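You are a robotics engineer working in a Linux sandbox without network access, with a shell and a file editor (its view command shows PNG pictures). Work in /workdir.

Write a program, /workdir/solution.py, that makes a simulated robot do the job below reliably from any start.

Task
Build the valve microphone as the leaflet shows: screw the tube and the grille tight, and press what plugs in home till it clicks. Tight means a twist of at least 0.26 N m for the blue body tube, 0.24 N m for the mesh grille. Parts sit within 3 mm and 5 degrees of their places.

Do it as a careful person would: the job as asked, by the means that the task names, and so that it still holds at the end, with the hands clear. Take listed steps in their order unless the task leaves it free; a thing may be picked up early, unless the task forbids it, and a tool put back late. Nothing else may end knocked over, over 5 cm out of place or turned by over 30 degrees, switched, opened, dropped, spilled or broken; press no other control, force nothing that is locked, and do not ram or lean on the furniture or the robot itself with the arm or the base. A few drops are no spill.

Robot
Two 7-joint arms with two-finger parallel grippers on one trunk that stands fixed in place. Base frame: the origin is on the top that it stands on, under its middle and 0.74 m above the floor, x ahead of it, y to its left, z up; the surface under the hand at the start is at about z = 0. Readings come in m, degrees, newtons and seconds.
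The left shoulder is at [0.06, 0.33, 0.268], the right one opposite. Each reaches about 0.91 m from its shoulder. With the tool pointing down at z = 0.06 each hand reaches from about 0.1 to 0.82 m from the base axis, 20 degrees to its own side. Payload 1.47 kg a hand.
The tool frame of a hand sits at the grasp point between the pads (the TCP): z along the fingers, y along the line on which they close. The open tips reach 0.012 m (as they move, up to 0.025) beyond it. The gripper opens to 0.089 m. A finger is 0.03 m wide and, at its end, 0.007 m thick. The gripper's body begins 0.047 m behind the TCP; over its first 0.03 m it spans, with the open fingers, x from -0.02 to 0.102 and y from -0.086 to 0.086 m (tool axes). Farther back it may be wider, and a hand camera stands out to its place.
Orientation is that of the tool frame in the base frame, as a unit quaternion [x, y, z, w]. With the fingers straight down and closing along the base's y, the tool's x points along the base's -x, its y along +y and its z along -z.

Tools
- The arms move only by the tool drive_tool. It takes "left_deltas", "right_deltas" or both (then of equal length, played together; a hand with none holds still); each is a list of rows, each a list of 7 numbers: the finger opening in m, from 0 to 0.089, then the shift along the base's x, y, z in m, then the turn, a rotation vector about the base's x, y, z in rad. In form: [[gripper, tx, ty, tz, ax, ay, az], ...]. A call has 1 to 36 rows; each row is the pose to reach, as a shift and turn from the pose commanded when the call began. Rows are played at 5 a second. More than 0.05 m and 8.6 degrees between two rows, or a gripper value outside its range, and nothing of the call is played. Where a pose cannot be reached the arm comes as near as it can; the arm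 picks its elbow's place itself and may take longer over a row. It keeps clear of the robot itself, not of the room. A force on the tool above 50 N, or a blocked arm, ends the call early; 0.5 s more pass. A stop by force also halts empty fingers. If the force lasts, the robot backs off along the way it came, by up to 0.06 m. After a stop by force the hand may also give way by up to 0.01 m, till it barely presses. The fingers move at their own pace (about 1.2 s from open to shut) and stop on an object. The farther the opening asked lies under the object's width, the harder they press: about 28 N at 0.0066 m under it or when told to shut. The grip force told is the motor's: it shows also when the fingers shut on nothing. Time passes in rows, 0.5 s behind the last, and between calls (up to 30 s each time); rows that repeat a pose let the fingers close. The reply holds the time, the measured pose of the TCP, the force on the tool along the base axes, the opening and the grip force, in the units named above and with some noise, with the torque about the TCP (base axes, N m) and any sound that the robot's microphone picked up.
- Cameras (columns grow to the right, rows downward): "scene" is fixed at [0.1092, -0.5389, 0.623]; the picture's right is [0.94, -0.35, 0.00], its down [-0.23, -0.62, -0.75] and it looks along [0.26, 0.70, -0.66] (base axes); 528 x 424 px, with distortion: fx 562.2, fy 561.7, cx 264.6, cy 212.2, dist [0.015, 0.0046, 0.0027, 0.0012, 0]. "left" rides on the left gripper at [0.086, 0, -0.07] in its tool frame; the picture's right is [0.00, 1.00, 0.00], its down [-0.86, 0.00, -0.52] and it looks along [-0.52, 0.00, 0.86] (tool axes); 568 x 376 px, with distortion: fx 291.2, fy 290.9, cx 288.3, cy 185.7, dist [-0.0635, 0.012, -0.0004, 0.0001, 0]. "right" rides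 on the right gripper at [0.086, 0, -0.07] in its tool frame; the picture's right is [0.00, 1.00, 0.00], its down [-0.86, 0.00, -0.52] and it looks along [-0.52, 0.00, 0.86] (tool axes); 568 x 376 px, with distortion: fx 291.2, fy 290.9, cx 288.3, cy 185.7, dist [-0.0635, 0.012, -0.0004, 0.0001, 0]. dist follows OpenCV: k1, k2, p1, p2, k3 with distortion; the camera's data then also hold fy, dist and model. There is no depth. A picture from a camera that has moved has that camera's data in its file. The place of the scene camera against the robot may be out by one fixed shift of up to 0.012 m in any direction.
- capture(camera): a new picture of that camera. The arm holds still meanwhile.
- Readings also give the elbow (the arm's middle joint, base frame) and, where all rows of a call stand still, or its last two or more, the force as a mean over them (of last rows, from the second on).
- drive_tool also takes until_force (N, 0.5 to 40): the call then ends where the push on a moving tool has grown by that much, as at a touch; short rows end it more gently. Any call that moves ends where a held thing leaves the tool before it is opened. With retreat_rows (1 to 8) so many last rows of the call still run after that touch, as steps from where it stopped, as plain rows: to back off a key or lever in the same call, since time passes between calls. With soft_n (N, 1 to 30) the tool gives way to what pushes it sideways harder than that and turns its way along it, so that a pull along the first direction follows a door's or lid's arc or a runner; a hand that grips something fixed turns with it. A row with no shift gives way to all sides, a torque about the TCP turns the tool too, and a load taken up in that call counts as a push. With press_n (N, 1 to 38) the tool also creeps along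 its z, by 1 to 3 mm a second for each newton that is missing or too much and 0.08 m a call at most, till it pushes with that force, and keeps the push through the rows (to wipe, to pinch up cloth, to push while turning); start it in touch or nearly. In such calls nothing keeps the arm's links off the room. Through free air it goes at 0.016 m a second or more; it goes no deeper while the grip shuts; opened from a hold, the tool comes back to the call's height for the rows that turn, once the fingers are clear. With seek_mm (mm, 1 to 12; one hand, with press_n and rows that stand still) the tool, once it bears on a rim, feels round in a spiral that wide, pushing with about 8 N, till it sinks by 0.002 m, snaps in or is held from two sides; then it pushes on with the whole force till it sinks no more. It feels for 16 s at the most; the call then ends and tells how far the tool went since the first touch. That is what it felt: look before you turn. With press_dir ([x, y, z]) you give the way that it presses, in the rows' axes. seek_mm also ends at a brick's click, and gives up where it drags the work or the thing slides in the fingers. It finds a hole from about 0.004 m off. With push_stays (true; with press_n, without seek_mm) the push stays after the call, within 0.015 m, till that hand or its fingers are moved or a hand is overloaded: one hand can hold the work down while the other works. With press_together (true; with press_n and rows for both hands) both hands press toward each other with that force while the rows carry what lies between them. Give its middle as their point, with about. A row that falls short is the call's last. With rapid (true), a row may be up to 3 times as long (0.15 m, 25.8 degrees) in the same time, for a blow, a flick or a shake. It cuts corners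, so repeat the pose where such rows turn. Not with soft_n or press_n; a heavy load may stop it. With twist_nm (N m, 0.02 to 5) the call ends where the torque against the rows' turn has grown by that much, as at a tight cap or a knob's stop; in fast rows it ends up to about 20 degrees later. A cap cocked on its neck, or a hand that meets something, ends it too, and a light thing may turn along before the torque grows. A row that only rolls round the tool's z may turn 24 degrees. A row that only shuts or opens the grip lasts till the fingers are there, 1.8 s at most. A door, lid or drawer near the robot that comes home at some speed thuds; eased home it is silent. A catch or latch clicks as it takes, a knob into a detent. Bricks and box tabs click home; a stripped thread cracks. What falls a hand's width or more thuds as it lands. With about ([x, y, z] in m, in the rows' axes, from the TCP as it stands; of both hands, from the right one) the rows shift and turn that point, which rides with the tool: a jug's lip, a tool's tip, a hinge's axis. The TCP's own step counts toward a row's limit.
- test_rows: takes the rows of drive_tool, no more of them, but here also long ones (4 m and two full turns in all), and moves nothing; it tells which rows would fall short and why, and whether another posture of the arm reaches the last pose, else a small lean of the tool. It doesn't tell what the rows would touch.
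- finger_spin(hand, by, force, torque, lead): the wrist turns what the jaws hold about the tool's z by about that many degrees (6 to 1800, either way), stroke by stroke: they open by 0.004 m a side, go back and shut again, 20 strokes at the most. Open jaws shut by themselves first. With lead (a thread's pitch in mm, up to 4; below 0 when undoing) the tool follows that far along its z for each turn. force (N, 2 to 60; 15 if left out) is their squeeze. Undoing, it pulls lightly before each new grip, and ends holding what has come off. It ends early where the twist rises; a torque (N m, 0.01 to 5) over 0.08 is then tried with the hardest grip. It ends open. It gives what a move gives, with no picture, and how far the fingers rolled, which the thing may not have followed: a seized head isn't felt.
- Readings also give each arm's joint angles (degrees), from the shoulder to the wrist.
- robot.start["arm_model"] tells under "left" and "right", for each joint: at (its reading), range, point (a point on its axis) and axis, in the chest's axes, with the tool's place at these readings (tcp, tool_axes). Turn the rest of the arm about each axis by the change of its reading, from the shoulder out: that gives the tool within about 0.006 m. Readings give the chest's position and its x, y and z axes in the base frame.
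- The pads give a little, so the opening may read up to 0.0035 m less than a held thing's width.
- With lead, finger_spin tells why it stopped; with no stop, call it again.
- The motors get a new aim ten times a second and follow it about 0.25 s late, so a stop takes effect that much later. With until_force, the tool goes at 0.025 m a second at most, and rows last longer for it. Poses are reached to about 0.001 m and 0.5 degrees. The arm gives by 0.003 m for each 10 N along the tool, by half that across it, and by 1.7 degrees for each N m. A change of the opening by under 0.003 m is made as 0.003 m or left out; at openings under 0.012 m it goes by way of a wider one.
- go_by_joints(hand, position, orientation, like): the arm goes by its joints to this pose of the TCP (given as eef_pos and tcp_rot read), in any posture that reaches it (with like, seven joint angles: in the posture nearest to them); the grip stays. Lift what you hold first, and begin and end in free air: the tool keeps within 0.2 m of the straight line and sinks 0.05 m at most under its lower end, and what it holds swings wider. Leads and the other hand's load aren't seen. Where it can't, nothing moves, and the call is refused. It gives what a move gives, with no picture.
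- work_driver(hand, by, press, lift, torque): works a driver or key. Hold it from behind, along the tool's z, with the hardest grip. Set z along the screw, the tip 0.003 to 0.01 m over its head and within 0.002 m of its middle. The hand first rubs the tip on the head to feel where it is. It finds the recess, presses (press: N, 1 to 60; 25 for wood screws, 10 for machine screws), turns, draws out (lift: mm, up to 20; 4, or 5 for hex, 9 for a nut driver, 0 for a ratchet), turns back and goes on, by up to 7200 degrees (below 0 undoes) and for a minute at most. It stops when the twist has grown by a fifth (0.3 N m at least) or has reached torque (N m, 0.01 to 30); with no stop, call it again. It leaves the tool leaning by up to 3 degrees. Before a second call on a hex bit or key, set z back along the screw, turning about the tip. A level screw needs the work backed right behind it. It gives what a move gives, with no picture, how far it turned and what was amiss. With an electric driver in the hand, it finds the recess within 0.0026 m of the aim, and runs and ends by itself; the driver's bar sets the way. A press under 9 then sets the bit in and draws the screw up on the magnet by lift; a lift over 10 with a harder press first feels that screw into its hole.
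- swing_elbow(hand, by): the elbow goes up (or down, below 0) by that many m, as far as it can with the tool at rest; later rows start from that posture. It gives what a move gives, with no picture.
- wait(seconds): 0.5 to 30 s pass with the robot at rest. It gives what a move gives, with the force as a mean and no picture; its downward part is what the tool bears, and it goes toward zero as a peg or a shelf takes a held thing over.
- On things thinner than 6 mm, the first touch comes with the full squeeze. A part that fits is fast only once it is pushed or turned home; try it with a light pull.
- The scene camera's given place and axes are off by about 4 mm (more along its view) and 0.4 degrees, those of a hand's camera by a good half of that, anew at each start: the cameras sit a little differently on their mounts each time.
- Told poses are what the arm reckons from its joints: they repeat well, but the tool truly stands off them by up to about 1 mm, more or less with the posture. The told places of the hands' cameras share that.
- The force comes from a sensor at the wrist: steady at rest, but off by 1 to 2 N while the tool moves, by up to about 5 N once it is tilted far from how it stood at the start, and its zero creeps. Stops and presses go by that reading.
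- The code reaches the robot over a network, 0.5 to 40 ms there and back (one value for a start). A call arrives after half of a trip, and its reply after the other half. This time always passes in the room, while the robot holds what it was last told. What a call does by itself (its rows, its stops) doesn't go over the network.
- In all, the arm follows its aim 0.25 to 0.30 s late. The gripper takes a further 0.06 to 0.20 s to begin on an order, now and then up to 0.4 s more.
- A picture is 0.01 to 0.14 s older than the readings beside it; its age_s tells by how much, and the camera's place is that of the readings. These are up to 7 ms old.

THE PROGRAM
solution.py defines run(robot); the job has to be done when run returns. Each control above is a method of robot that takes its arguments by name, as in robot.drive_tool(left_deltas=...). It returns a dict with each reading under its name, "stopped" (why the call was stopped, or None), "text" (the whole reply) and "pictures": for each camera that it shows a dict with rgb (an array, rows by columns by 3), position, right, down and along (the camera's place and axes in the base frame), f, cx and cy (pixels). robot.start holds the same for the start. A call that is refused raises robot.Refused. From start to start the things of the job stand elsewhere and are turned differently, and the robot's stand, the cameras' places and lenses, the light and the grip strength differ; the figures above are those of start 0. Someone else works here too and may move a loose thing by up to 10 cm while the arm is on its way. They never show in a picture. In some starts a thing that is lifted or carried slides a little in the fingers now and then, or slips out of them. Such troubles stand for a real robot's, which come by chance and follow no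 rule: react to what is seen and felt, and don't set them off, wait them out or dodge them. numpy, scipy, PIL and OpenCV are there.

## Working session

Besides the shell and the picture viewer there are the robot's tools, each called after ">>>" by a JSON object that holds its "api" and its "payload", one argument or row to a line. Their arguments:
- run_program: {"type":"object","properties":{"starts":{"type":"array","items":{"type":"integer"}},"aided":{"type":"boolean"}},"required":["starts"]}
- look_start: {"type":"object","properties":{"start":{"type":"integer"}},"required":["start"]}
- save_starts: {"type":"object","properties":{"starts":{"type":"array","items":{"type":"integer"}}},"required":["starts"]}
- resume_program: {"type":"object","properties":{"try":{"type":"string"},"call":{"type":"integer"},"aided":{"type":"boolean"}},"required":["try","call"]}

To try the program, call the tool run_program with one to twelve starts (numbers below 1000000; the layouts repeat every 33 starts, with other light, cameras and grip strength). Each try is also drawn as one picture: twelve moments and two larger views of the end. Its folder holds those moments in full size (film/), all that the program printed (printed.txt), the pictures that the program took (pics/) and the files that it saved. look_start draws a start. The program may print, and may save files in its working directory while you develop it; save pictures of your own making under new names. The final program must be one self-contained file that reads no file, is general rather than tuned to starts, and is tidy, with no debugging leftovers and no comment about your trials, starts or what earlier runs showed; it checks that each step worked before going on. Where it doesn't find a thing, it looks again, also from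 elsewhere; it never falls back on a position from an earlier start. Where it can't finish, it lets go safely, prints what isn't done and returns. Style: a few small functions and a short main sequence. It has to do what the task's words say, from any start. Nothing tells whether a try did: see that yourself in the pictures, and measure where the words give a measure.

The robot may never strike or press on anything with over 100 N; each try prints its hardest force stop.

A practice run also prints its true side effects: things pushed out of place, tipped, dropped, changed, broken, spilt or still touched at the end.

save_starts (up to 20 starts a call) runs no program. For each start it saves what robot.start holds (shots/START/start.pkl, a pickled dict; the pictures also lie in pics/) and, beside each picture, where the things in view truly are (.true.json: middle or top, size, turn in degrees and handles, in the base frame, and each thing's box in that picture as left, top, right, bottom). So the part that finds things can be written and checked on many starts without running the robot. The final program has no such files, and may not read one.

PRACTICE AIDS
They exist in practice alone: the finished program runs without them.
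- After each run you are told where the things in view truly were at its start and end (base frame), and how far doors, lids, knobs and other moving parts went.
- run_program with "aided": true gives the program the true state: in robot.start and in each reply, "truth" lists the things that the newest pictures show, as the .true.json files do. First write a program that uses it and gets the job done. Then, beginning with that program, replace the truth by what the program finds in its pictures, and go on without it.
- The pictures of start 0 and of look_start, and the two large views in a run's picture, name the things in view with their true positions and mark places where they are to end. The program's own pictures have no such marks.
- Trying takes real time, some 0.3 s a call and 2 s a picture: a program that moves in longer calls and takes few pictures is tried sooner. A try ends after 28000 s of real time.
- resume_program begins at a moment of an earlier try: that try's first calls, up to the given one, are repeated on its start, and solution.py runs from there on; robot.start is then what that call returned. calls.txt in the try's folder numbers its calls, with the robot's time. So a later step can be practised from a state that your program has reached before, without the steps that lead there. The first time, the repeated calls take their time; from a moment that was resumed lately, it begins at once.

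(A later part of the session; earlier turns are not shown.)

```bash
cd /workdir && cat src/60_bench.py
```

```text
# ---------------------------------------------------------------- the work place

MAST = [bar("black", 240, 80, 0, 160), bar("black", 290, 110, 0, 900, at=(-80, 0))]
COMPUTER = [bar("black", 400, 500, 0, 480, at=(-260, -700))]
WALLS = [bar("black", 3000, 3000, 0, 900, (1310, 1840)), bar("black", 600, 2000, 760, 900, at=(700, 0))]
PARKED = np.radians([-55, 0, 0, 100, 0, 80, 0])
LEVERS = np.array([0.6, 0.6, 0.4, 0.45, 0.25, 0.25, 0.1])  # about how far each joint moves the hand, in m for each radian


class Clutter:
    """Room kept over all that isn't bare table: as high as a basket at its edge, and as high as the leaflet toward the back."""

    CORNER, CELL, COUNTS = np.array([0.0, -0.9, 0.0]), 0.01, np.array([80, 180, 40])

    def __init__(self):
        self.cells = np.moveaxis(np.indices(self.COUNTS), 0, -1)[:, :, 0] * self.CELL + self.CORNER
        self.bare = self.cells[..., 0] < 0.17
        self.update([], MAST)

    def update(self, views, shapes):
        for view in views:
            tone = cv2.blur(view.colours, (5, 5)) - WOOD
            wood = (np.abs(tone) < [0.12, 0.15, 1.0]).all(2) & (tone[..., 1] > -0.11 - 0.15 * tone[..., 2])
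            self.bare |= (wood & ~view.blind)[view.indices(self.cells)] & (norm(self.cells - view.pose[:3, 3] * [1, 1, 0], axis=2) < 0.3)
        free = self.bare | (Solid(shapes).distance(self.cells + 0.01 * UP) < 0.02)
        free = cv2.morphologyEx(np.uint8(free), cv2.MORPH_CLOSE, np.ones((5, 5)))
        self.free = cv2.morphologyEx(free, cv2.MORPH_OPEN, np.ones((5, 5))) > 0
        depth = distance_transform_edt(~self.free, (self.CELL, 3 * self.CELL))
        height = np.minimum(0.07 + 1.5 * depth, np.interp(self.cells[..., 0], (0.4, 0.49), (0.1, 0.28))) * ~self.free
        taken = np.arange(self.COUNTS[2]) * self.CELL < height[..., None]
        self.room = (distance_transform_edt(~taken) - distance_transform_edt(taken) + taken - 0.5) * self.CELL

    def distance(self, points):
        return self.room[tuple(np.clip((points - self.CORNER) / self.CELL + 0.5, 0, self.COUNTS - 1).astype(int).T)]


class Bench:
    """The two hands and all that is known of the table."""

    def __init__(self, robot):
        self.hands = left, right = Hand(robot, "left"), Hand(robot, "right")
        left.other, right.other = right, left
        self.places, self.fitted, self.clutter, self.surveys, self.missed = {}, {}, Clutter(), 0, []

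    def poses(self):
        return self.places | {name: self.places["base"] @ T for name, T in self.fitted.items()}

    def next_part(self):
        return next((name for name in SEATS if name not in self.fitted), None)

    def built(self):
        """The shapes of the base and of all that is fitted to it, in the base's own frame."""
        return SHAPES["base"] + shapes_of(self.fitted)

    def shapes(self, but=()):
        return shapes_of(self.poses(), but)

    def suspicion(self, name, T):
        """How much less to trust a part that seems to be deep in the clutter, or where it was looked for in vain."""
        cluttered = self.clutter.distance(np.array([[*T[:2, 3], 0.12]]))[0] < 0
        return 0.3 * cluttered + 0.15 * sum(part == name and norm((T - place)[:3, 3]) < 0.03 for part, place in self.missed)

    def room(self, hand, points, but=(), more=()):
        """How far each point of this hand or its arm is from the table, the things on it and the robot, as far as 0.1 m."""
        own, other = (h.arm.points[0, :2] / MM for h in (hand, hand.other))
        groups = [[rod("white", 150, 0, 330, at=own)], [rod("white", 130, 0, 330, at=other), rod("white", 260, 170, 360, at=other)],
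                  MAST, COMPUTER, WALLS, more] + [placed(SHAPES[n], T) for n, T in self.poses().items() if n not in but]
        flat = points.reshape(-1, 3)
        room = np.minimum(flat[:, 2].clip(max=0.1), self.clutter.distance(flat))
        for shapes in filter(len, groups):
            middles = np.array([s.pose[:3, 3] for s in shapes])
            reach = np.array([np.abs(s.pose[:3, :3]) @ s.half for s in shapes]) + 0.1
            near = np.arange(len(flat))
            for axis, (low, high) in enumerate(zip((middles - reach).min(0), (middles + reach).max(0))):
                near = near[np.abs(flat[near, axis] - (low + high) / 2) < (high - low) / 2]
            room[near] = np.minimum(room[near], Solid(shapes).distance(flat[near]))
        return room.reshape(points.shape[:-1])

    def effort(self, hand, poses, opening, backs=(0,), but=(), more=(), way=None, spare=0.0):
        """A cost for each pose of the tool, reached from so far back along it: for lack of room and for a strained arm."""
        joints, cost = hand.arm.solve(poses)
        cost += crowding(self.room(hand, hand.arm.balls(joints), but, more) - 0.048, 0.035)
        ways = np.stack([backed(poses, back, way) for back in backs], axis=1)
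        if backs[-1]:
            cost = np.maximum(cost, 0.7 * hand.arm.solve(ways[:, -1], joints)[1])
        millimetres = np.rint(np.broadcast_to(opening, len(poses)) / MM).astype(int)
        for size in np.unique(millimetres):
            chosen = (millimetres == size) & (cost < NEVER)
            if chosen.any():
                points, margin = cloud(size)
                cost[chosen] += crowding(self.room(hand, apply(ways[chosen], points) + 0.0015 * UP, but, more), margin + spare)
        unease = sum(5 * np.exp(-np.square(steps_to(T[None], poses) * [25, 25, 25, 2.5, 2.5, 2.5]).sum(1)) for T in hand.mishaps)
        return np.where(cost < RISKY, cost + unease, NEVER)

    def travel(self, hand, target, back=0.0, way=None):
        """Brings the tool through free air to so far behind the target, in the posture that suits the target."""
        hand.aim, goal = target, backed(target, back, way)
        near, strain = hand.arm.solve(np.array([goal, target]), hand.joints)
        step = step_between(hand.pose, goal)
        room = self._tool_room(hand, np.array([nudge(hand.pose, share * step) for share in np.linspace(0, 1, 12)]))
        if (strain.max() > 8 or np.abs(near[0] - hand.joints).max() > 0.6 or norm(step[:3]) > 0.1
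                or room.min() < min(room[0], room[-1], 0.012) - 0.002):
            joints = hand.arm.solve(goal[None], hand.arm.solve(target[None])[0])[0][0]
            self.swing(hand, self._outside(hand, goal, joints)[1])
        if not hand.is_at(goal, 0.002):
            hand.glide(goal)
        if not hand.is_at(goal, 0.008):
            raise Trouble(f"the {hand.side} arm did not get where it should")

    def _tool_room(self, hand, poses):
        """For each pose of the tool, the room that the gripper and its load have."""
        return self.room(hand, apply(poses, hand.outside()), more=hand.other.shapes()).min(1)

    def _outside(self, hand, pose, joints):
        """The nearest pose straight behind or above this one at which the tool has room all round, and its posture."""
        backs = np.linspace(0, 0.12, 13)
        lines = np.array([backed(pose, back, way) for way in (None, UP) for back in backs])
        postures, strain = hand.arm.solve(lines, joints)
        room = np.where(strain < NEVER, self._tool_room(hand, lines), -1).reshape(2, -1)
        passable = np.minimum.accumulate(room, axis=1) > min(room[0, 0], 0.012) - 0.002
        best = np.where(passable, np.minimum(room, 0.022) - 0.1 * backs, -1).argmax()
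        return lines[best], postures[best]

    def swing(self, hand, joints):
        """Takes the arm to this posture by a way that has room, and by another where the robot refuses that."""
        out = self._outside(hand, hand.pose, hand.joints)[0]
        if not hand.is_at(out, 0.002):
            hand.glide(out)
        for _ in range(4):
            if all(hand.swing(stop) for stop in self._route(hand, joints)):
                return
        raise Trouble(f"the robot refused the {hand.side} arm's way")

    def _route(self, hand, joints):
        """The postures along a short and roomy way, from a random search that begins with ways which rise, cross and sink."""
        ends = np.array([hand.joints, joints])
        raised = np.tile(hand.arm.chain(ends)[0], (7, 1, 1, 1))
        raised[..., 2, 3] = np.maximum(raised[..., 2, 3], np.c_[[0, 0.12, 0.17, 0.22, 0.27, 0.32, 0.38]])
        corners = hand.arm.solve(raised.reshape(-1, 4, 4), np.tile(ends, (7, 1)))[0].reshape(7, 2, 7)
        young = np.array([[ends[0], first, (first + last) / 2, last, ends[1]] for first, last in corners])
        routes, scores = np.zeros((0, 5, 7)), np.zeros((0, 3))
        for k, width in enumerate((0.35, 0.3, 0.2, 0.15, 0.1) * 4):
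            routes, scores = np.r_[routes, young], np.r_[scores, self._weigh(hand, young)]
            order = np.argsort(scores.sum(1))
            _, risk, lack = scores[order[0]]
            if lack == 0 and (risk < 0.15 or k > 4):
                note("route", scores[order[0]], len(routes))
                route = routes[order[0]]
                steps = np.abs(np.diff(route, axis=0)) / ([0.7] * 6 + [1.6])
                return [stop for a, b, step in zip(route, route[1:], steps.max(1)) if step > 0.01
                        for stop in np.linspace(a, b, int(step) + 2)[1:]]
            young = np.repeat(routes[order[:4]], 6, axis=0)
            noise = RANDOM.normal(size=(24, 3, 7)) * (RANDOM.random((24, 3, 1)) < 0.6) * (RANDOM.random((24, 1, 7)) < 0.5)
            young[:, 1:-1] = np.clip(young[:, 1:-1] + width * noise * [1, 0.6, 0.3, 0.8, 1, 1.5, 2], *hand.arm.limits * 0.97)
        note("no route", scores[order[0]], np.degrees(ends))
        raise Trouble(f"the {hand.side} arm finds no way")

    def _weigh(self, hand, routes):
        """For each route its length, a cost for passing close to things, and one for having too little room.

        Near its ends a point needs no more room than it has there."""
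        marks = np.cumsum(norm(np.diff(routes, axis=1, prepend=routes[:, :1]) * LEVERS, axis=2) + 1e-9, axis=1)
        count = int(marks.max() / 0.025) + 8
        path = np.concatenate([np.transpose([np.interp(np.linspace(0, at[-1], count), at, joint) for joint in route.T])
                               for at, route in zip(marks, routes)])
        own = sparse(hand.outside(), 0.015)
        points = np.concatenate([apply(hand.arm.chain(path)[0], own), hand.arm.balls(path)], axis=1).reshape(len(routes), count, -1, 3)
        room = self.room(hand, points, more=hand.other.body())
        room[..., len(own):] -= 0.036
        needed = np.minimum(*(room[:, [end]] + 0.2 * norm(points - points[:, [end]], axis=3) for end in (0, -1)))
        risk = np.square((np.minimum(needed, 0.05) - room).max(2).clip(0) / 0.012) + 100 * hand.arm.shunned(path).reshape(len(routes), -1)
        lack = (np.minimum(needed, 0.022) - 0.003 - room).max(2).clip(0)
        return np.c_[marks[:, -1], marks[:, -1] * risk.mean(1), 300 * lack.mean(1) + 100 * lack.max(1) + 2 * lack.any(1)]

    def park(self, hand):
        if not hand.is_at(hand.arm.chain(PARKED[None])[0][0], 0.03):
            self.swing(hand, PARKED)

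    def survey(self, hand):
        """Pictures straight down on this hand's half of the table, each time with the fingers hiding something else."""
        views = []
        self.park(hand.other)
        if not hand.load:
            hand.set_grip(OPEN)
        roll = (0, -40, 40)[self.surveys % 3] * hand.sign
        for y in (0.48, 0.29, 0.1):
            self.travel(hand, frame([0.31, hand.sign * y, 0.36], [0, 0, -1], [0, 1, 0]) @ turn("z", roll) @ inv(CAMERA))
            views.append(hand.look().without(hand.carried()))
        return views

    def rise(self, hand):
        """Lifts the hand straight up till it and its load are above all that stands near them."""
        own = np.concatenate([skin(s, 0.01) for s in hand.shapes()])
        things = np.concatenate([skin(s, 0.01) for s in self.shapes()] + [own * [1, 1, 0]])
        gap, nearest = KDTree(own[:, :2]).query(things[:, :2], 30, distance_upper_bound=0.02)
        height = (things[:, 2:] - np.r_[own[:, 2], 1][nearest]).max() + 0.015
        return height < 0 or hand.move(shift(z=min(height, 0.16)) @ hand.pose, 0.005, until_force=8)

    def vantage(self, hand, sights, wish, more=(), distances=(0.14, 0.18, 0.23), slopes=(25, 40, 55)):
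        """Brings the camera to where it sees these points, from the direction that wish(directions) costs least."""
        middle, more = sights.mean(0), hand.other.body() + list(more)
        cameras = np.array([shift(*middle) @ turn("z", bearing) @ turn("x", -90 - slope) @ shift(z=-distance) @ turn("z", roll) @ turn("x", aim)
                            for bearing, slope, distance, roll, aim in product(range(0, 360, 20), slopes, distances, (0, 90, 180, 270), (0, -18))])
        poses, rays = cameras @ inv(CAMERA), middle - cameras[:, :3, 3]
        screen = Solid([s for s in self.shapes() + more if s.paint != "glass"])

        def further(k):
            hidden = screen.hides(np.tile(sights, (len(k), 1)), np.repeat(cameras[k, :3, 3], len(sights), axis=0))
            return self.effort(hand, poses[k], hand.opening, (0, 0.03), more=more, spare=0.02) + 4 * hidden.reshape(len(k), -1).mean(1)

        best, cost = cheapest(10 * norm(rays, axis=1) + wish(unit(rays)) + 0.6 * poses[:, 2, 2], further)
        if best is None:
            raise Trouble(f"the {hand.side} camera finds no place to look from")
        note("vantage", hand.side, cost, cameras[best, :3, 3] - middle)
        self.travel(hand, poses[best])


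def backed(poses, back, way=None):
    """Tool poses drawn back along their own z, or else along the given way."""
    return poses @ shift(z=-back) if way is None else shift(*back * np.asarray(way)) @ poses
```

```bash
cd /workdir && cat src/70_taking.py
```

```text
# ---------------------------------------------------------------- taking parts

IN_HAND = (1.5, 0.3, 1.5, 0.5, 4, 0.5)
BETWEEN_ARMS = (1.2, 1.2, 1.2, 0.3, 0.3, 0.3)


def note(*words):
    pass


def checkpoint(label):
    pass


def take_stock(bench):
    """Surveys the table and finds everything that rests on it."""
    views = []
    for hand in bench.hands[::-1]:
        seen = bench.survey(hand)
        if hand.mount is EYE:
            hand.calibrate(seen)
        views += seen
    bench.surveys += 1
    for name in FLAT:
        bench.places[name], merit = search(name, views, bench.places)
        note("found", name, merit, bench.places[name])
    bench.places["base"] = turn_base(bench.places["base"], views, bench.built())
    bench.clutter.update(views, bench.shapes())
    for name in SHAPES:
        if name in SEATS and name not in bench.fitted and name not in [hand.load for hand in bench.hands]:
            hints = [bench.places["base"] @ seat_of(name) @ shift(z=0.002)] if name == bench.next_part() else []
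            bench.places[name], merit = search(name, views, bench.poses(), TABLE, hints, partial(bench.suspicion, name))
            note("found", name, merit, bench.places[name])
    bench.clutter.update([], bench.shapes())


def is_round(name):
    return name not in FLAT_GRIPS


def fitting_costs(bench, hand, name):
    """For each kind of grasp, how hard it would be for this hand to bring the part to its place, at worst by a new hold."""
    grasps = list({(g.kind, *np.round(g.pose[:2, 1], 3)): g for g in top_grasps(name)[::-1]}.values())
    poses = shift(z=FALLS.get(name, 0)) @ bench.places["base"] @ seat_of(name) @ np.array([g.pose for g in grasps])
    openings = np.array([np.clip(g.opening, g.width - 0.004, g.width + 0.007) for g in grasps])
    cost = bench.effort(hand, poses, openings, (0, 0.02, 0.06), [name], way=UP)
    return {g.kind: min(RISKY, *(c for c, h in zip(cost, grasps) if h.kind == g.kind)) for g in grasps}


def as_grasped(name, T):
    """A resting part's pose, turned within its symmetry to how its grasps count it."""
    if "ring" in name and way_of(T) == 2:
        return T @ shift(z=0.0065) @ turn("x", 180)
    return frame(T[:3, 3], T[:3, 2], UP) if name in SIDE_GRIPS and way_of(T) == 1 else T


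def choose_grasp(bench, name, hands, fitting):
    """The cheapest way to take a resting part: the hand and the grasp."""
    T = as_grasped(name, bench.places[name])
    way = way_of(T) * (name in SIDE_GRIPS)
    grasps = (top_grasps, side_grasps, foot_grasps)[way](name) + loose_grasps(name)
    poses, openings = T @ np.array([g.pose for g in grasps]), np.array([g.opening for g in grasps])
    cost = np.array([g.cost for g in grasps]) + 2 * (1 + poses[:, 2, 2]) + NEVER * (poses[:, 2, 2] > 0.05 - 0.4 * (way_of(T) > 0))
    easiest = {hand: min(g.cost + fitting[hand][g.kind] for g in top_grasps(name)) for hand in bench.hands}
    choices = []
    for hand in hands:
        turning = 0.3 * norm(steps_to(hand.pose[None], poses)[:, 3:], axis=1) * (len(hands) == 1)
        onward = [min(easiest.values()) if g.kind == "loose" else easiest[hand.other] if way else fitting[hand][g.kind] for g in grasps]
        best, least = cheapest(cost + turning + onward, lambda k: bench.effort(hand, poses[k], openings[k], (0, 0.015, 0.04, 0.08), [name]))
        if best is not None:
            choices.append((least + norm(T[:3, 3] - hand.arm.points[0]), hand, grasps[best]))
    if not choices:
        bench.missed.append((name, T))
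        raise Trouble(f"no hand reaches the {name}")
    note("choices", name, *[(c[1].side, round(c[0], 2), round(c[2].cost, 2), c[2].kind, round(c[2].width / MM)) for c in choices])
    return min(choices, key=lambda choice: choice[0])[1:]


def fetch(bench, name):
    """Gives the hand that holds the part as it is needed for fitting, and the part's seat."""
    for _ in range(3):
        fitting = {hand: fitting_costs(bench, hand, name) for hand in bench.hands}
        note("fitting", *[(h.side, round(float(min(f.values())), 1)) for h, f in fitting.items()])
        hand = next((hand for hand in bench.hands if hand.load), None) or pick(bench, name, fitting)
        if not hand.loose:
            if name in SIDE_GRIPS and hand.held[2, 2] > -0.6 and min(fitting[hand.other].values()) < RISKY:
                hand = hand_over(bench, hand, fitting[hand.other])
            seat = choose_seat(bench, hand)
            if seat is not None:
                return hand, seat
        put_down(bench, hand, fitting)
    raise Trouble(f"no hand can bring the {name} to its place")


def put_down(bench, hand, fitting=None):
    """Sets what the hand holds down in the open, where it is easy to take again for fitting, and lets go of it."""
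    name = hand.load
    low = min([hand.pose[2, 3] - 0.03] + [skin(s, 0.005)[:, 2].min() for s in hand.carried()])
    middle = middle_of(hand.carried() or hand.shapes()[:2])
    spots = np.array([shift(x, y, 0.01 - low) @ turn("z", yaw) @ shift(*-middle[:2]) @ hand.pose
                      for x, y, yaw in product(np.arange(0.2, 0.46, 0.02), np.arange(-0.46, 0.5, 0.02), range(0, 360, 45))])
    ground = apply(spots @ inv(hand.pose), middle[None])[:, 0] * [1, 1, 0] + 0.005 * UP
    things = [s for s in bench.shapes() if s.half[:2].min() < 0.09]
    rims = Solid([bar("wood", 210, width, 0, 9, (209, width - 1), axes=bench.places[n]) for n, width in zip(BOARDS, (210, 250))])
    room = np.minimum(np.minimum(Solid(things).distance(ground), bench.clutter.distance(ground)), rims.distance(ground) + 0.02)
    retakes = retaking(name, hand.pose @ hand.held) if fitting else []

    def efforts(k):
        again = [bench.effort(h, spots[k] @ inv(hand.pose) @ pose, g.opening, (0, 0.04)) + (fitting[h][g.kind] if g.kind in fitting[h]
                 else min(fitting[h.other].values())) for h in bench.hands for g, pose in retakes]
        return bench.effort(hand, spots[k], hand.opening, (0.01, 0.05), way=UP) + np.min(again or [0], axis=0).clip(max=2 * RISKY)

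    bench.park(hand.other)
    best, _ = cheapest(3 * crowding(room[:, None], 0.08) + 3 * np.abs(ground[:, 1]), efforts)
    note("put down", name, _, spots[best][:3, 3], room[best])
    if best is not None:
        bench.travel(hand, spots[best], 0.05, UP)
    hand.move(shift(z=-hand.pose[2, 3]) @ hand.pose, 0.003, until_force=3)
    place = hand.pose @ hand.held
    hand.release(0.005)
    if name:
        bench.places[name] = place
    bench.rise(hand)


def retaking(name, T):
    """A few of the best grasps for a part that comes to rest at this pose, each with its pose of the tool."""
    T = as_grasped(name, T)
    grasps = (top_grasps, side_grasps, foot_grasps)[way_of(T) * (name in SIDE_GRIPS)](name)
    sound = sorted((g for g in grasps if abs((T @ g.pose)[2, 1]) < 0.2 and (T @ g.pose)[2, 2] < -0.6), key=lambda g: -g.cost)
    distinct = {tuple(np.round((T @ g.pose)[:2, 0] * 0.8)): g for g in sound}
    return [(g, T @ g.pose) for g in sorted(distinct.values(), key=lambda g: g.cost)[:4]]


def look_for(bench, hand, name, approach):
    """Finds a part near where it was, from above and aside of the way that the hand will come. Gives the view."""
    middle = apply(bench.places[name], middle_of(SHAPES[name])[None])
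    bench.park(hand.other)
    bench.vantage(hand, middle + 0.015 * UP, lambda ways: 4 * np.abs(ways @ approach - 0.8), distances=(0.2, 0.24), slopes=(50, 65, 80))
    view = hand.look()
    T, merit = search(name, [view], bench.poses(), middle[:, :2] + [[-0.12], [0.12]])
    note("looked for", name, merit, T)
    if merit < SURE:
        bench.missed.append((name, bench.places[name]))
        raise Trouble(f"the {name} is not where it was")
    bench.places[name] = T
    return view


def approach(bench, hand, name, grasp, back):
    """Brings the hand to so far behind a grasp, with the fingers set for it. Gives the part's pose as the grasp counts it."""
    T = as_grasped(name, bench.places[name])
    hand.set_grip(min(hand.grip, grasp.opening))
    bench.travel(hand, T @ grasp.pose, back)
    hand.set_grip(grasp.opening)
    return T


def close_in(bench, name, fitting):
    """Brings a hand close over a part, looking at it on the way. Gives the hand and the grasp, or None if the part was moved."""
    hand, grasp = choose_grasp(bench, name, bench.hands, fitting)
    views = [look_for(bench, hand, name, (as_grasped(name, bench.places[name]) @ grasp.pose @ CAMERA)[:3, 2])]
    for hands, back in ((bench.hands, 0.08), (None, 0.03)):
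        hand, grasp = choose_grasp(bench, name, hands or [hand], fitting)
        bench.park(hand.other)
        approach(bench, hand, name, grasp, back)
        views.append(hand.look())
        T, merit = settle(name, bench.places[name], views[-1:], bench.poses())
        moved = norm((T - bench.places[name]) @ np.r_[middle_of(SHAPES[name]), 1]) > 0.006
        if merit < SURE or moved and not hands:
            note("moved", name, merit, T)
            hand.glide(hand.pose @ shift(z=back - 0.09))
            return None
        if moved:
            views, bench.places[name] = views[-1:], T
        bench.places[name], both = settle(name, bench.places[name], views, bench.poses())
        note("seen", name, merit, both, len(views), bench.places[name], T)
    return hand, grasp


def pick(bench, name, fitting):
    """Takes a part from where it rests, and gives the hand that holds it."""
    choice = close_in(bench, name, fitting) or close_in(bench, name, fitting)
    if not choice:
        raise Trouble(f"the {name} is not where it was")
    hand, grasp = choice
    T = approach(bench, hand, name, grasp, 0.02)
    hand.take(name, T, grasp)
    del bench.places[name]
    hand.move(shift(z=0.03) @ hand.pose if way_of(T) == 0 else hand.pose @ shift(z=-0.03), 0.005, until_force=15)
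    bench.rise(hand)
    feel_load(hand, [hand.look()])
    return hand


def feel_load(hand, views):
    """Finds how the part sits between the fingers."""
    T, found = refit(placed(SHAPES[hand.load], hand.held), hand.pose, views, IN_HAND, hand.shapes()[:8])
    note("in hand", hand.load, found, T @ hand.held, hand.pose @ hand.held, colour_match(hand.load, 0, (T @ hand.held)[None], views)[0])
    if found > 0.25:
        hand.held = inv(hand.pose) @ T @ hand.held
    if hand.load == "rubber ring" and colour_match(hand.load, 0, (hand.pose @ hand.held)[None], views)[0] < 0.15:
        hand.load = None
        raise Trouble("the rubber ring is not on the fingers")


def hand_over(bench, giver, fitting):
    """Passes a part to the other hand, which takes it by its top end, and gives that hand."""
    taker, name = giver.other, giver.load
    part = giver.held = frame(giver.held[:3, 3], giver.held[:3, 2], UP if abs(giver.held[2, 2]) < 0.8 else EYE[0, :3])
    solid, grasps = Solid(gripper(giver.opening)), top_grasps(name)

    def closeness(grasp):
        points, margin = cloud(round(grasp.opening / MM))
        room = solid.distance(apply(part @ grasp.pose, points))
        return crowding(room[None] + 0.001, margin)[0] + 1 - (part @ grasp.pose)[2, 0]

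    grasp = grasps[cheapest(np.array([g.cost + fitting[g.kind] - 1 for g in grasps]), lambda k: [closeness(grasps[i]) for i in k])[0]]
    between = part @ grasp.pose
    pair = frame(between[:3, 3], UP - between[:3, 2], UP + between[:3, 2] + 0.01 * between[:3, 0])
    spots = np.array([shift(x, y, z) @ turn("z", bearing) @ frame([0, 0, 0], [0, -giver.sign, 0], -UP) @ turn("z", lean) @ inv(pair)
                      for x, y, z, bearing, lean in product((0.26, 0.32, 0.38), np.arange(-0.16, 0.25, 0.08), (0.09, 0.13, 0.17, 0.22),
                                                            (-30, 0, 30), (0, -30, 30))])

    def efforts(k):
        return (bench.effort(giver, spots[k], giver.opening, (0, 0.03, 0.06), spare=0.025)
                + bench.effort(taker, spots[k] @ between, grasp.opening, (0, 0.03, 0.06, 0.1), spare=0.025)
                + crowding(bench.room(giver, apply(spots[k] @ part, surface(name)[0][::20])), 0.04))

    best, cost = cheapest(12 * spots[:, 2, 3] + 3 * np.abs(spots[:, 1, 3]), efforts)
    note("hand over", name, closeness(grasp), grasp.kind, cost, spots[best][:3, 3])
    bench.travel(giver, spots[best])
    taker.set_grip(grasp.opening)
    own, views = giver.look(), []
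    feel_load(giver, [own])
    for back in (0.08, 0.025):
        bench.travel(taker, giver.pose @ giver.held @ grasp.pose, back)
        views.append(taker.look())
    T = sight_load(giver, own, views)
    bench.travel(taker, T @ grasp.pose, 0.015)
    taker.take(name, T, grasp)
    giver.release(0.006)
    giver.glide(giver.pose @ shift(z=-0.06))
    feel_load(taker, [taker.look()])
    bench.park(giver)
    return taker


def sight_load(holder, own, views):
    """Where the other arm has to expect the held part, from the holder's view and from the other arm's."""
    shapes, tips = placed(SHAPES[holder.load], holder.held), fingers(holder.opening)
    pivot = shift(*middle_of(shapes))

    def part(x):
        return nudge(pivot, x[:6]) @ inv(pivot)

    def tool(x):
        return nudge(holder.pose, x[6:])

    near = placed(tips, holder.pose)
    targets = [(own, shapes, lambda x: inv(own.pose) @ holder.pose @ part(x), own.fingers)]
    for v in views:
        targets.append((v, shapes, lambda x, v=v: inv(v.pose) @ tool(x) @ part(x), v.fingers + near))
        targets.append((v, tips[:2], lambda x, v=v: inv(v.pose) @ tool(x), v.fingers + near[2:] + placed(shapes, holder.pose)))
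    x, found = align(targets, spans(IN_HAND, BETWEEN_ARMS))
    note("sight load", found, x[:3] / MM, np.degrees(x[3:6]), x[6:9] / MM)
    return tool(x) @ part(x) @ holder.held
```

```bash
cd /workdir && cat src/80_fitting.py src/90_main.py tail.py e5.py
```

```text
# ---------------------------------------------------------------- fitting parts

# Where each part's lower end comes to sit on the base, and the height at which it meets what takes it, in mm.
SEATS = {
    "transformer": (-11.3, -7.6, 77.5, 84), "capacitor": (-9.85, 9.1, 77.5, 84), "valve": (12.65, 0, 77.5, 84),
    "circuit board": (0, 0, 77.6, 84), "rubber ring": (0, 0, 62, 77.6), "tube": (0, 0, 68, 77.6),
    "brass ring": (0, 0, 148, 164), "capsule": (0, 0, 166, 173.6), "grille": (0, 0, 154, 164),
    "post": (56.6, 0, 12, 35.3), "pop screen": (56.6, 0, 117, 137),
}
FALLS = {"rubber ring": 0.072}  # it is let go over the valve, which the fingers inside it can't pass


def seat_of(name):
    return shift(*np.array(SEATS[name][:3]) * MM)


def choose_seat(bench, hand):
    """The held part's place on the base, rolled so that the hand has most room there, or None if it has too little."""
    name = hand.load
    seats = np.array([seat_of(name) @ turn("z", roll) for roll in (ROUND if is_round(name) else (0, 180))])
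    poses = tool_at(bench, hand, seats, FALLS.get(name, 0))
    cost = bench.effort(hand, poses, hand.loosened(0.0035), (0, 0.01, 0.03, 0.06), way=UP, spare=0.004)
    note("seat", name, np.sort(cost)[:3])
    return seats[cost.argmin()] if cost.min() < NEVER else None


def tool_at(bench, hand, seat, height):
    """The tool's pose that holds the part so high over its seat."""
    return shift(z=height) @ bench.places["base"] @ seat @ inv(hand.held)


def height_over(bench, hand, seat):
    return (hand.pose @ hand.held - bench.places["base"] @ seat)[2, 3]


def depth_of(name):
    """How far a part goes down after it meets what takes it."""
    return (SEATS[name][3] - SEATS[name][2]) * MM


def relate(bench, hand, own):
    """Corrects how the part sits in the hand and where the base stands for that hand, from its own view and the other hand's."""
    watch = hand.other.look()
    feel_load(hand, [own, watch])
    built, load = bench.built(), placed(SHAPES[hand.load], hand.held)
    base, _ = refit(built, bench.places["base"], [own, watch], (2, 2, 1, 0, 0, 1.5), hand.shapes()[:8] + hand.carried())
    pivot, head = shift(*middle_of(load)), shift(z=0.08)

    def part(x):
        return hand.pose @ nudge(pivot, x[:6]) @ inv(pivot)

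    def stand(x):
        return base @ nudge(head, x[6:12]) @ inv(head)

    targets = []
    for view in (own, watch):
        def camera(x, view=view):
            return inv(nudge(view.pose, x[12:] * (view is watch)))
        screen = view.fingers + hand.shapes()[:8] * (view is watch)
        targets += [(view, load, lambda x, camera=camera: camera(x) @ part(x), screen + placed(built, base)),
                    (view, built, lambda x, camera=camera: camera(x) @ stand(x), screen + hand.carried())]
    x, found = align(targets, spans(IN_HAND, (1.5, 1.5, 1, 0.2, 0.2, 1.5), BETWEEN_ARMS), (6, 3, 2, 2))
    note("relate", hand.load, found, x[:3] / MM, np.degrees(x[3:6]), (stand(x) - bench.places["base"])[:3, 3] / MM, np.degrees(x[9:12]), x[12:15] / MM, part(x) @ hand.held)
    if found[::2].max() < 0.25 or found[1::2].max() < 0.25:
        raise Trouble(f"the {hand.load} or the base doesn't show where it should")
    hand.held, bench.places["base"] = inv(hand.pose) @ part(x) @ hand.held, stand(x)


def present(bench, hand, seat):
    """Holds the part true just over its place, with the other hand watching from the side."""
    name, built = hand.load, bench.built()
    low = FALLS.get(name, depth_of(name)) + 0.006
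    tops = [(s.pose[2, 3] + norm(s.half * s.pose[2, :3], 1)) for s in built if norm(s.pose[:2, 3] - seat[:2, 3]) < 0.03]
    high = max(max(tops) - seat[2, 3] + 0.012, low + 0.006)
    bench.park(hand.other)
    bench.travel(hand, tool_at(bench, hand, seat, low), high - low, UP)
    own = hand.look()
    there = refit(built, bench.places["base"], [own], (2, 2, 1, 0, 0, 1.5), hand.shapes()[:8] + hand.carried())[1]
    note("base there", name, there)
    if there < 0.2:
        raise Trouble("the base is not where it was")
    sights = (bench.places["base"] @ seat)[:3, 3] + np.c_[[min(low - 0.004, 0.02), low + 0.003, low + 0.01, high]] * UP
    bench.vantage(hand.other, sights, lambda ways: 3 * np.abs(ways @ hand.pose[:3, 0]) - ways[:, 2],
                  placed(hand.body(), shift(z=low - high - 0.01)))
    relate(bench, hand, own)
    hand.move(tool_at(bench, hand, seat, high), 0.005)
    hand.glide(tool_at(bench, hand, seat, low), 4)
    relate(bench, hand, hand.look())
    hand.move_exactly(tool_at(bench, hand, seat, low - 0.003))


def enter(bench, hand, seat):
    """Lowers the part into or over what takes it. Where it comes to stand on the rim, it slides round in a spiral."""
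    name = hand.load
    hand.tare()
    hand.move(tool_at(bench, hand, seat, -0.002), 0.001, rest=0, until_force=3)
    hand.call("wait", seconds=0.5)
    note("entered", name, height_over(bench, hand, seat) / MM, hand.pose @ hand.held)
    inside = min(depth_of(name) - 0.0018, max(height_over(bench, hand, seat) - 0.0015, depth_of(name) - 0.003))
    angles = np.sqrt(17.5 * np.arange(60))
    steps = list(np.diff(0.08 * MM * angles * np.exp(1j * angles)))
    for count in range(90):
        if hand.clicked or height_over(bench, hand, seat) < inside:
            note("sought", name, count, len(steps), height_over(bench, hand, seat) / MM, hand.pose @ hand.held)
            return hand.ease(2)
        step = steps.pop(0) if steps and hand.push() > 1.5 else 0
        hand.slide(2.8, step.real, step.imag)
    raise Trouble(f"the {name} did not go in")


def press_home(bench, hand, seat):
    """Pushes a plug in, harder and harder, till it clicks."""
    for _ in range(25):
        if not hand.clicked and hand.push() < 32 and height_over(bench, hand, seat) > -0.005:
            hand.bear(hand.push() + 5)
    note("pressed", hand.load, hand.push(), height_over(bench, hand, seat) / MM, hand.pose @ hand.held)
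    hand.ease()
    if not hand.clicked:
        raise Trouble(f"the {hand.load} did not click home")
    hand.release(0.0035)


def lay_down(bench, hand, seat):
    """Sets a part down on its shoulder or its thread."""
    for _ in range(15):
        if hand.push() < 5 and height_over(bench, hand, seat) > -0.002:
            hand.bear(hand.push() + 4)
    note("laid", hand.load, hand.push(), height_over(bench, hand, seat) / MM, hand.pose @ hand.held)
    hand.ease()
    if height_over(bench, hand, seat) > 0.004 + 0.003 * (hand.load in THREADED):
        raise Trouble(f"the {hand.load} did not go down")
    hand.release(0.004)


def let_fall(bench, hand, seat):
    """Lets the rubber ring slide off the fingers and down over the head."""
    hand.move_exactly(tool_at(bench, hand, seat, FALLS[hand.load]))
    hand.release(0.0035)
    hand.look()
    hand.other.look()
    note("fell", "rubber ring", bench.places["base"] @ seat)


def tighten(bench, name):
    """Takes a part that stands on its thread along its axis, and screws it tight."""
    grasps = [g for g in top_grasps(name) if g.cost == 0]
    poses, opening = bench.poses()[name] @ np.array([g.pose for g in grasps]), grasps[0].width + 0.014

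    def cost(hand):
        wrist = hand.arm.solve(poses)[0][:, 6] ** 2
        return bench.effort(hand, poses, opening, (0, 0.06), [name]) + 0.5 * wrist + norm((hand.pose - poses[0])[:3, 3])

    hand = min(bench.hands, key=lambda hand: cost(hand).min())
    grip = bench.fitted[name] @ grasps[cost(hand).argmin()].pose
    bench.park(hand.other)
    hand.set_grip(opening)
    bench.travel(hand, bench.places["base"] @ grip, 0.06)
    old = bench.places["base"]
    bench.places["base"], found = refit(bench.built(), bench.places["base"], [hand.look()], (1.5, 1.5, 0.3, 0, 0, 1.5))
    note("to screw", name, found, (bench.places["base"] - old)[:3, 3] / MM, bench.poses()[name])
    if found < 0.25:
        raise Trouble(f"the {name} is not where it was")
    hand.glide(bench.places["base"] @ grip)
    hand.move_exactly(bench.places["base"] @ grip)
    for _ in range(3):
        reply = hand.call("finger_spin", hand=hand.side, by=1100, force=25, torque=0.34, lead=1.3)
        hand.grip = hand.opening
        if reply["stopped"]:
            break
    bench.rise(hand)
    hand.look()
    note("spun", name, bench.poses()[name]); note("base", bench.places["base"])
    if "rose to the torque" not in reply["text"]:
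        raise Trouble(f"the {name} did not get tight")


# ---------------------------------------------------------------- the job

ATTEMPTS = 4


def draw_back(bench, keep):
    """Takes both hands clear after something went amiss. A part stays in the hand only if it is to be kept."""
    for hand in sorted(bench.hands, key=lambda hand: bool(hand.load)):
        if not hand.load and hand.other.load and norm((hand.pose - hand.other.pose)[:3, 3]) < 0.1:
            hand.release(0.006)
            hand.move(hand.pose @ shift(z=-0.06), 0.005, until_force=8)
        elif not hand.load and hand.pose[2, 3] < 0.06:
            hand.release(0.004)
        bench.rise(hand)
    for hand in bench.hands:
        if hand.load and not keep or not hand.load and hand.grip == SHUT and hand.opening > 0.001:
            put_down(bench, hand)


def fit_part(bench, name):
    hand, seat = fetch(bench, name)
    checkpoint("held")
    present(bench, hand, seat)
    checkpoint("presented")
    if name in FALLS:
        let_fall(bench, hand, seat)
    else:
        enter(bench, hand, seat)
        (lay_down if name in THREADED or "ring" in name else press_home)(bench, hand, seat)
    bench.fitted[name] = seat
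    bench.rise(hand)
    hand.other.look()
    note("DONE", name, bench.poses()[name])
    bench.park(hand.other)


def persist(bench, step, name):
    """Takes a step with a part; after each mishap it draws back, surveys the table anew and tries again."""
    for attempt in range(ATTEMPTS):
        try:
            if attempt:
                draw_back(bench, keep=attempt % 2 == 1)
            if attempt or not bench.places:
                take_stock(bench)
            step(bench, name)
            for hand in bench.hands:
                hand.mishaps.clear()
            return
        except Trouble as trouble:
            print(f"{name}: {trouble}")
            for hand in bench.hands:
                hand.mishaps.append(hand.aim)
            note("TROUBLE", trouble)
    raise Trouble(f"gave up on the {name}")


def run(robot):
    bench = Bench(robot)
    try:
        for name in SEATS:
            persist(bench, fit_part, name)
            if name in THREADED:
                persist(bench, tighten, name)
    except Trouble as trouble:
        print(f"{trouble}; not fitted:", ", ".join(name for name in SEATS if name not in bench.fitted))
        draw_back(bench, keep=False)
    for hand in bench.hands:
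        bench.park(hand)


# ================================================================ development only
import sys, pickle, time, os, traceback, json
np.set_printoptions(precision=2, suppress=True, linewidth=200)
TN = {'transformer': 'copper transformer', 'capacitor': 'red capacitor', 'valve': 'glass valve', 'circuit board': 'circuit board', 'rubber ring': 'rubber ring', 'tube': 'blue body tube', 'brass ring': 'brass ring', 'capsule': 'gold capsule', 'grille': 'mesh grille', 'post': 'metal post', 'pop screen': 'pop screen', 'base': 'microphone base', 'beige board': 'beige parts board', 'purple board': 'purple parts board'}


class Spy:
    def __init__(self, robot, count=0):
        self.robot, self.start, self.Refused, self.count, self.truth, self.time, self.pics = robot, robot.start, robot.Refused, count, {}, 0, 0
        self.log = open('log.txt', 'w')

    def say(self, text):
        self.log.write(text + '\n'); self.log.flush()

    def __getattr__(self, control):
        def call(**a):
            brief = {k: (f'{len(v)}x' + str(np.array(v[-1]) * [1e3, 1e3, 1e3, 1e3, 57.3, 57.3, 57.3]) if 'deltas' in k else np.array(v) if isinstance(v, list) else v) for k, v in a.items() if k not in ('orientation', 'like', 'position')}
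            try:
                r = getattr(self.robot, control)(**a)
            except self.robot.Refused as e:
                self.say(f'  #{self.count} REFUSED {control} {a.get("hand")} {np.round(a.get("like", 0))}: {e}'); raise
            self.count += 1
            for t in r.get('truth', []):
                old, held = self.truth.get(t['name']), [TN[h.load] for h in BENCH.hands if h.load] + [TN.get(BENCH.next_part())] * any(h.load for h in BENCH.hands)
                if old and 'cassette' not in t['name'] and 'sock' not in t['name'] and t['name'] not in held and norm(np.subtract(old['centre'], t['centre'])) > 0.005:
                    self.say(f'MOVED {t["name"]} {np.array(old["centre"]) * 1000} -> {np.array(t["centre"]) * 1000} by #{self.count}')
                self.truth[t['name']] = t
            if control == 'capture':
                self.say(f'  #{self.count} capture {a["camera"]}'); return r
            if control == 'test_rows':
                return r
            side = a.get('hand') or ('left' if 'left_deltas' in a else 'right')
            self.time = r['time']
            extra = [l for l in r['text'].split('\n') if not l.startswith(('left_', 'right_', 'chest', 'time', 'stops so far', 'head pan', 'hardest press')) and 'joints allow' not in l]
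            self.say(f'  #{self.count} t={r["time"]:.1f} {control} ' + ' '.join(f'{k}={v}' for k, v in brief.items()) + f' -> p={np.array(r[side + "_eef_pos"]) * 1000} F={np.array(r.get(side + "_mean force", r[side + "_force"]))} M={np.array(r[side + "_torque"])} w={r[side + "_opening"] * 1000:.1f} g={r[side + "_finger_force"]} '
                     + (f'q={np.array(r[side + "_joint angles"]).round(0)} dq={np.abs(np.array(r[side + "_joint angles"]) - a["like"]).max():.0f} ' if control == 'go_by_joints' else '') + ' | '.join(extra))
            return r
        return call


def centre_of(name, T):
    p = surface(name)[0]
    return apply(T, ((p.min(0) + p.max(0)) / 2)[None])[0]


def note(*words):
    out, name = [], next((w for w in words if isinstance(w, str) and w in SHAPES), None)
    for w in words:
        if isinstance(w, np.ndarray) and w.shape == (4, 4) and name:
            out.append(f'c={(centre_of(name, w) * 1000).round(1)} tilt={np.degrees(np.arccos(np.clip(w[2, 2], -1, 1))):.1f}')
        else:
            out.append(f'{w:.2f}' if isinstance(w, (float, np.floating)) else str(w))
    t = SPY.truth.get(TN.get(name))
    if t and any(isinstance(w, np.ndarray) and w.shape == (4, 4) for w in words):
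        out.append(f'TRUE {np.array(t["centre"]) * 1000} tilt={t["tilt"]} yaw={t["yaw"]}')
    SPY.say(' '.join(out))


_look = Hand.look


def look(self):
    view = _look(self)
    pickle.dump(dict(rgb=np.uint8(view.rgb.clip(0, 255)), pose=view.pose, side=self.side, tool=self.pose, opening=self.opening, load=self.load, held=self.held, other=[tuple(s) for s in self.other.shapes()],
                     places=BENCH.poses(), truth=dict(SPY.truth), mount=self.mount, cast=self.cast, focal=view.focal, centre=view.centre, dist=view.dist), open(f'view{SPY.count:04d}.pkl', 'wb'))
    return view


Hand.look = look


def checkpoint(label):
    state = dict(places=BENCH.places, fitted=BENCH.fitted, bare=BENCH.clutter.bare, count=SPY.count, start={k: v for k, v in FIRST.items() if k != 'truth'},
                 hands=[{k: v for k, v in h.__dict__.items() if k not in ('robot', 'other', 'arm')} for h in BENCH.hands])
    pickle.dump(state, open(f'state{SPY.count}.pkl', 'wb'))
    SPY.say(f'== CHECKPOINT {SPY.count} {label} cpu={time.process_time():.0f}')


def begin(robot, resume=None):
    global SPY, BENCH, FIRST
    SPY = Spy(robot)
    if resume:
        state = pickle.load(open(resume, 'rb'))
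        SPY.count, now, SPY.start = state['count'], robot.start, state['start']
    FIRST = SPY.start
    BENCH = Bench(SPY)
    if resume:
        BENCH.places, BENCH.fitted, BENCH.clutter.bare, BENCH.surveys = state['places'], state['fitted'], state['bare'], 1
        BENCH.clutter.update([], BENCH.shapes())
        for h, d in zip(BENCH.hands, state['hands']):
            h.__dict__.update(d)
    return BENCH


def run(robot):
    bench = begin(robot, RESUME)
    for name in SKIP:
        SEATS.pop(name)
    try:
        for name in SEATS:
            if name not in bench.fitted:
                checkpoint(name)
                persist(bench, fit_part, name)
                if name in THREADED:
                    checkpoint('tighten')
                    persist(bench, tighten, name)
        for hand in bench.hands:
            bench.park(hand)
        print('finished', SPY.count, 'calls', round(time.process_time()), 's cpu')
    except Exception:
        print(traceback.format_exc()[-700:] if not isinstance(sys.exc_info()[1], Trouble) else sys.exc_info()[1])


RESUME = None
SKIP = []
```

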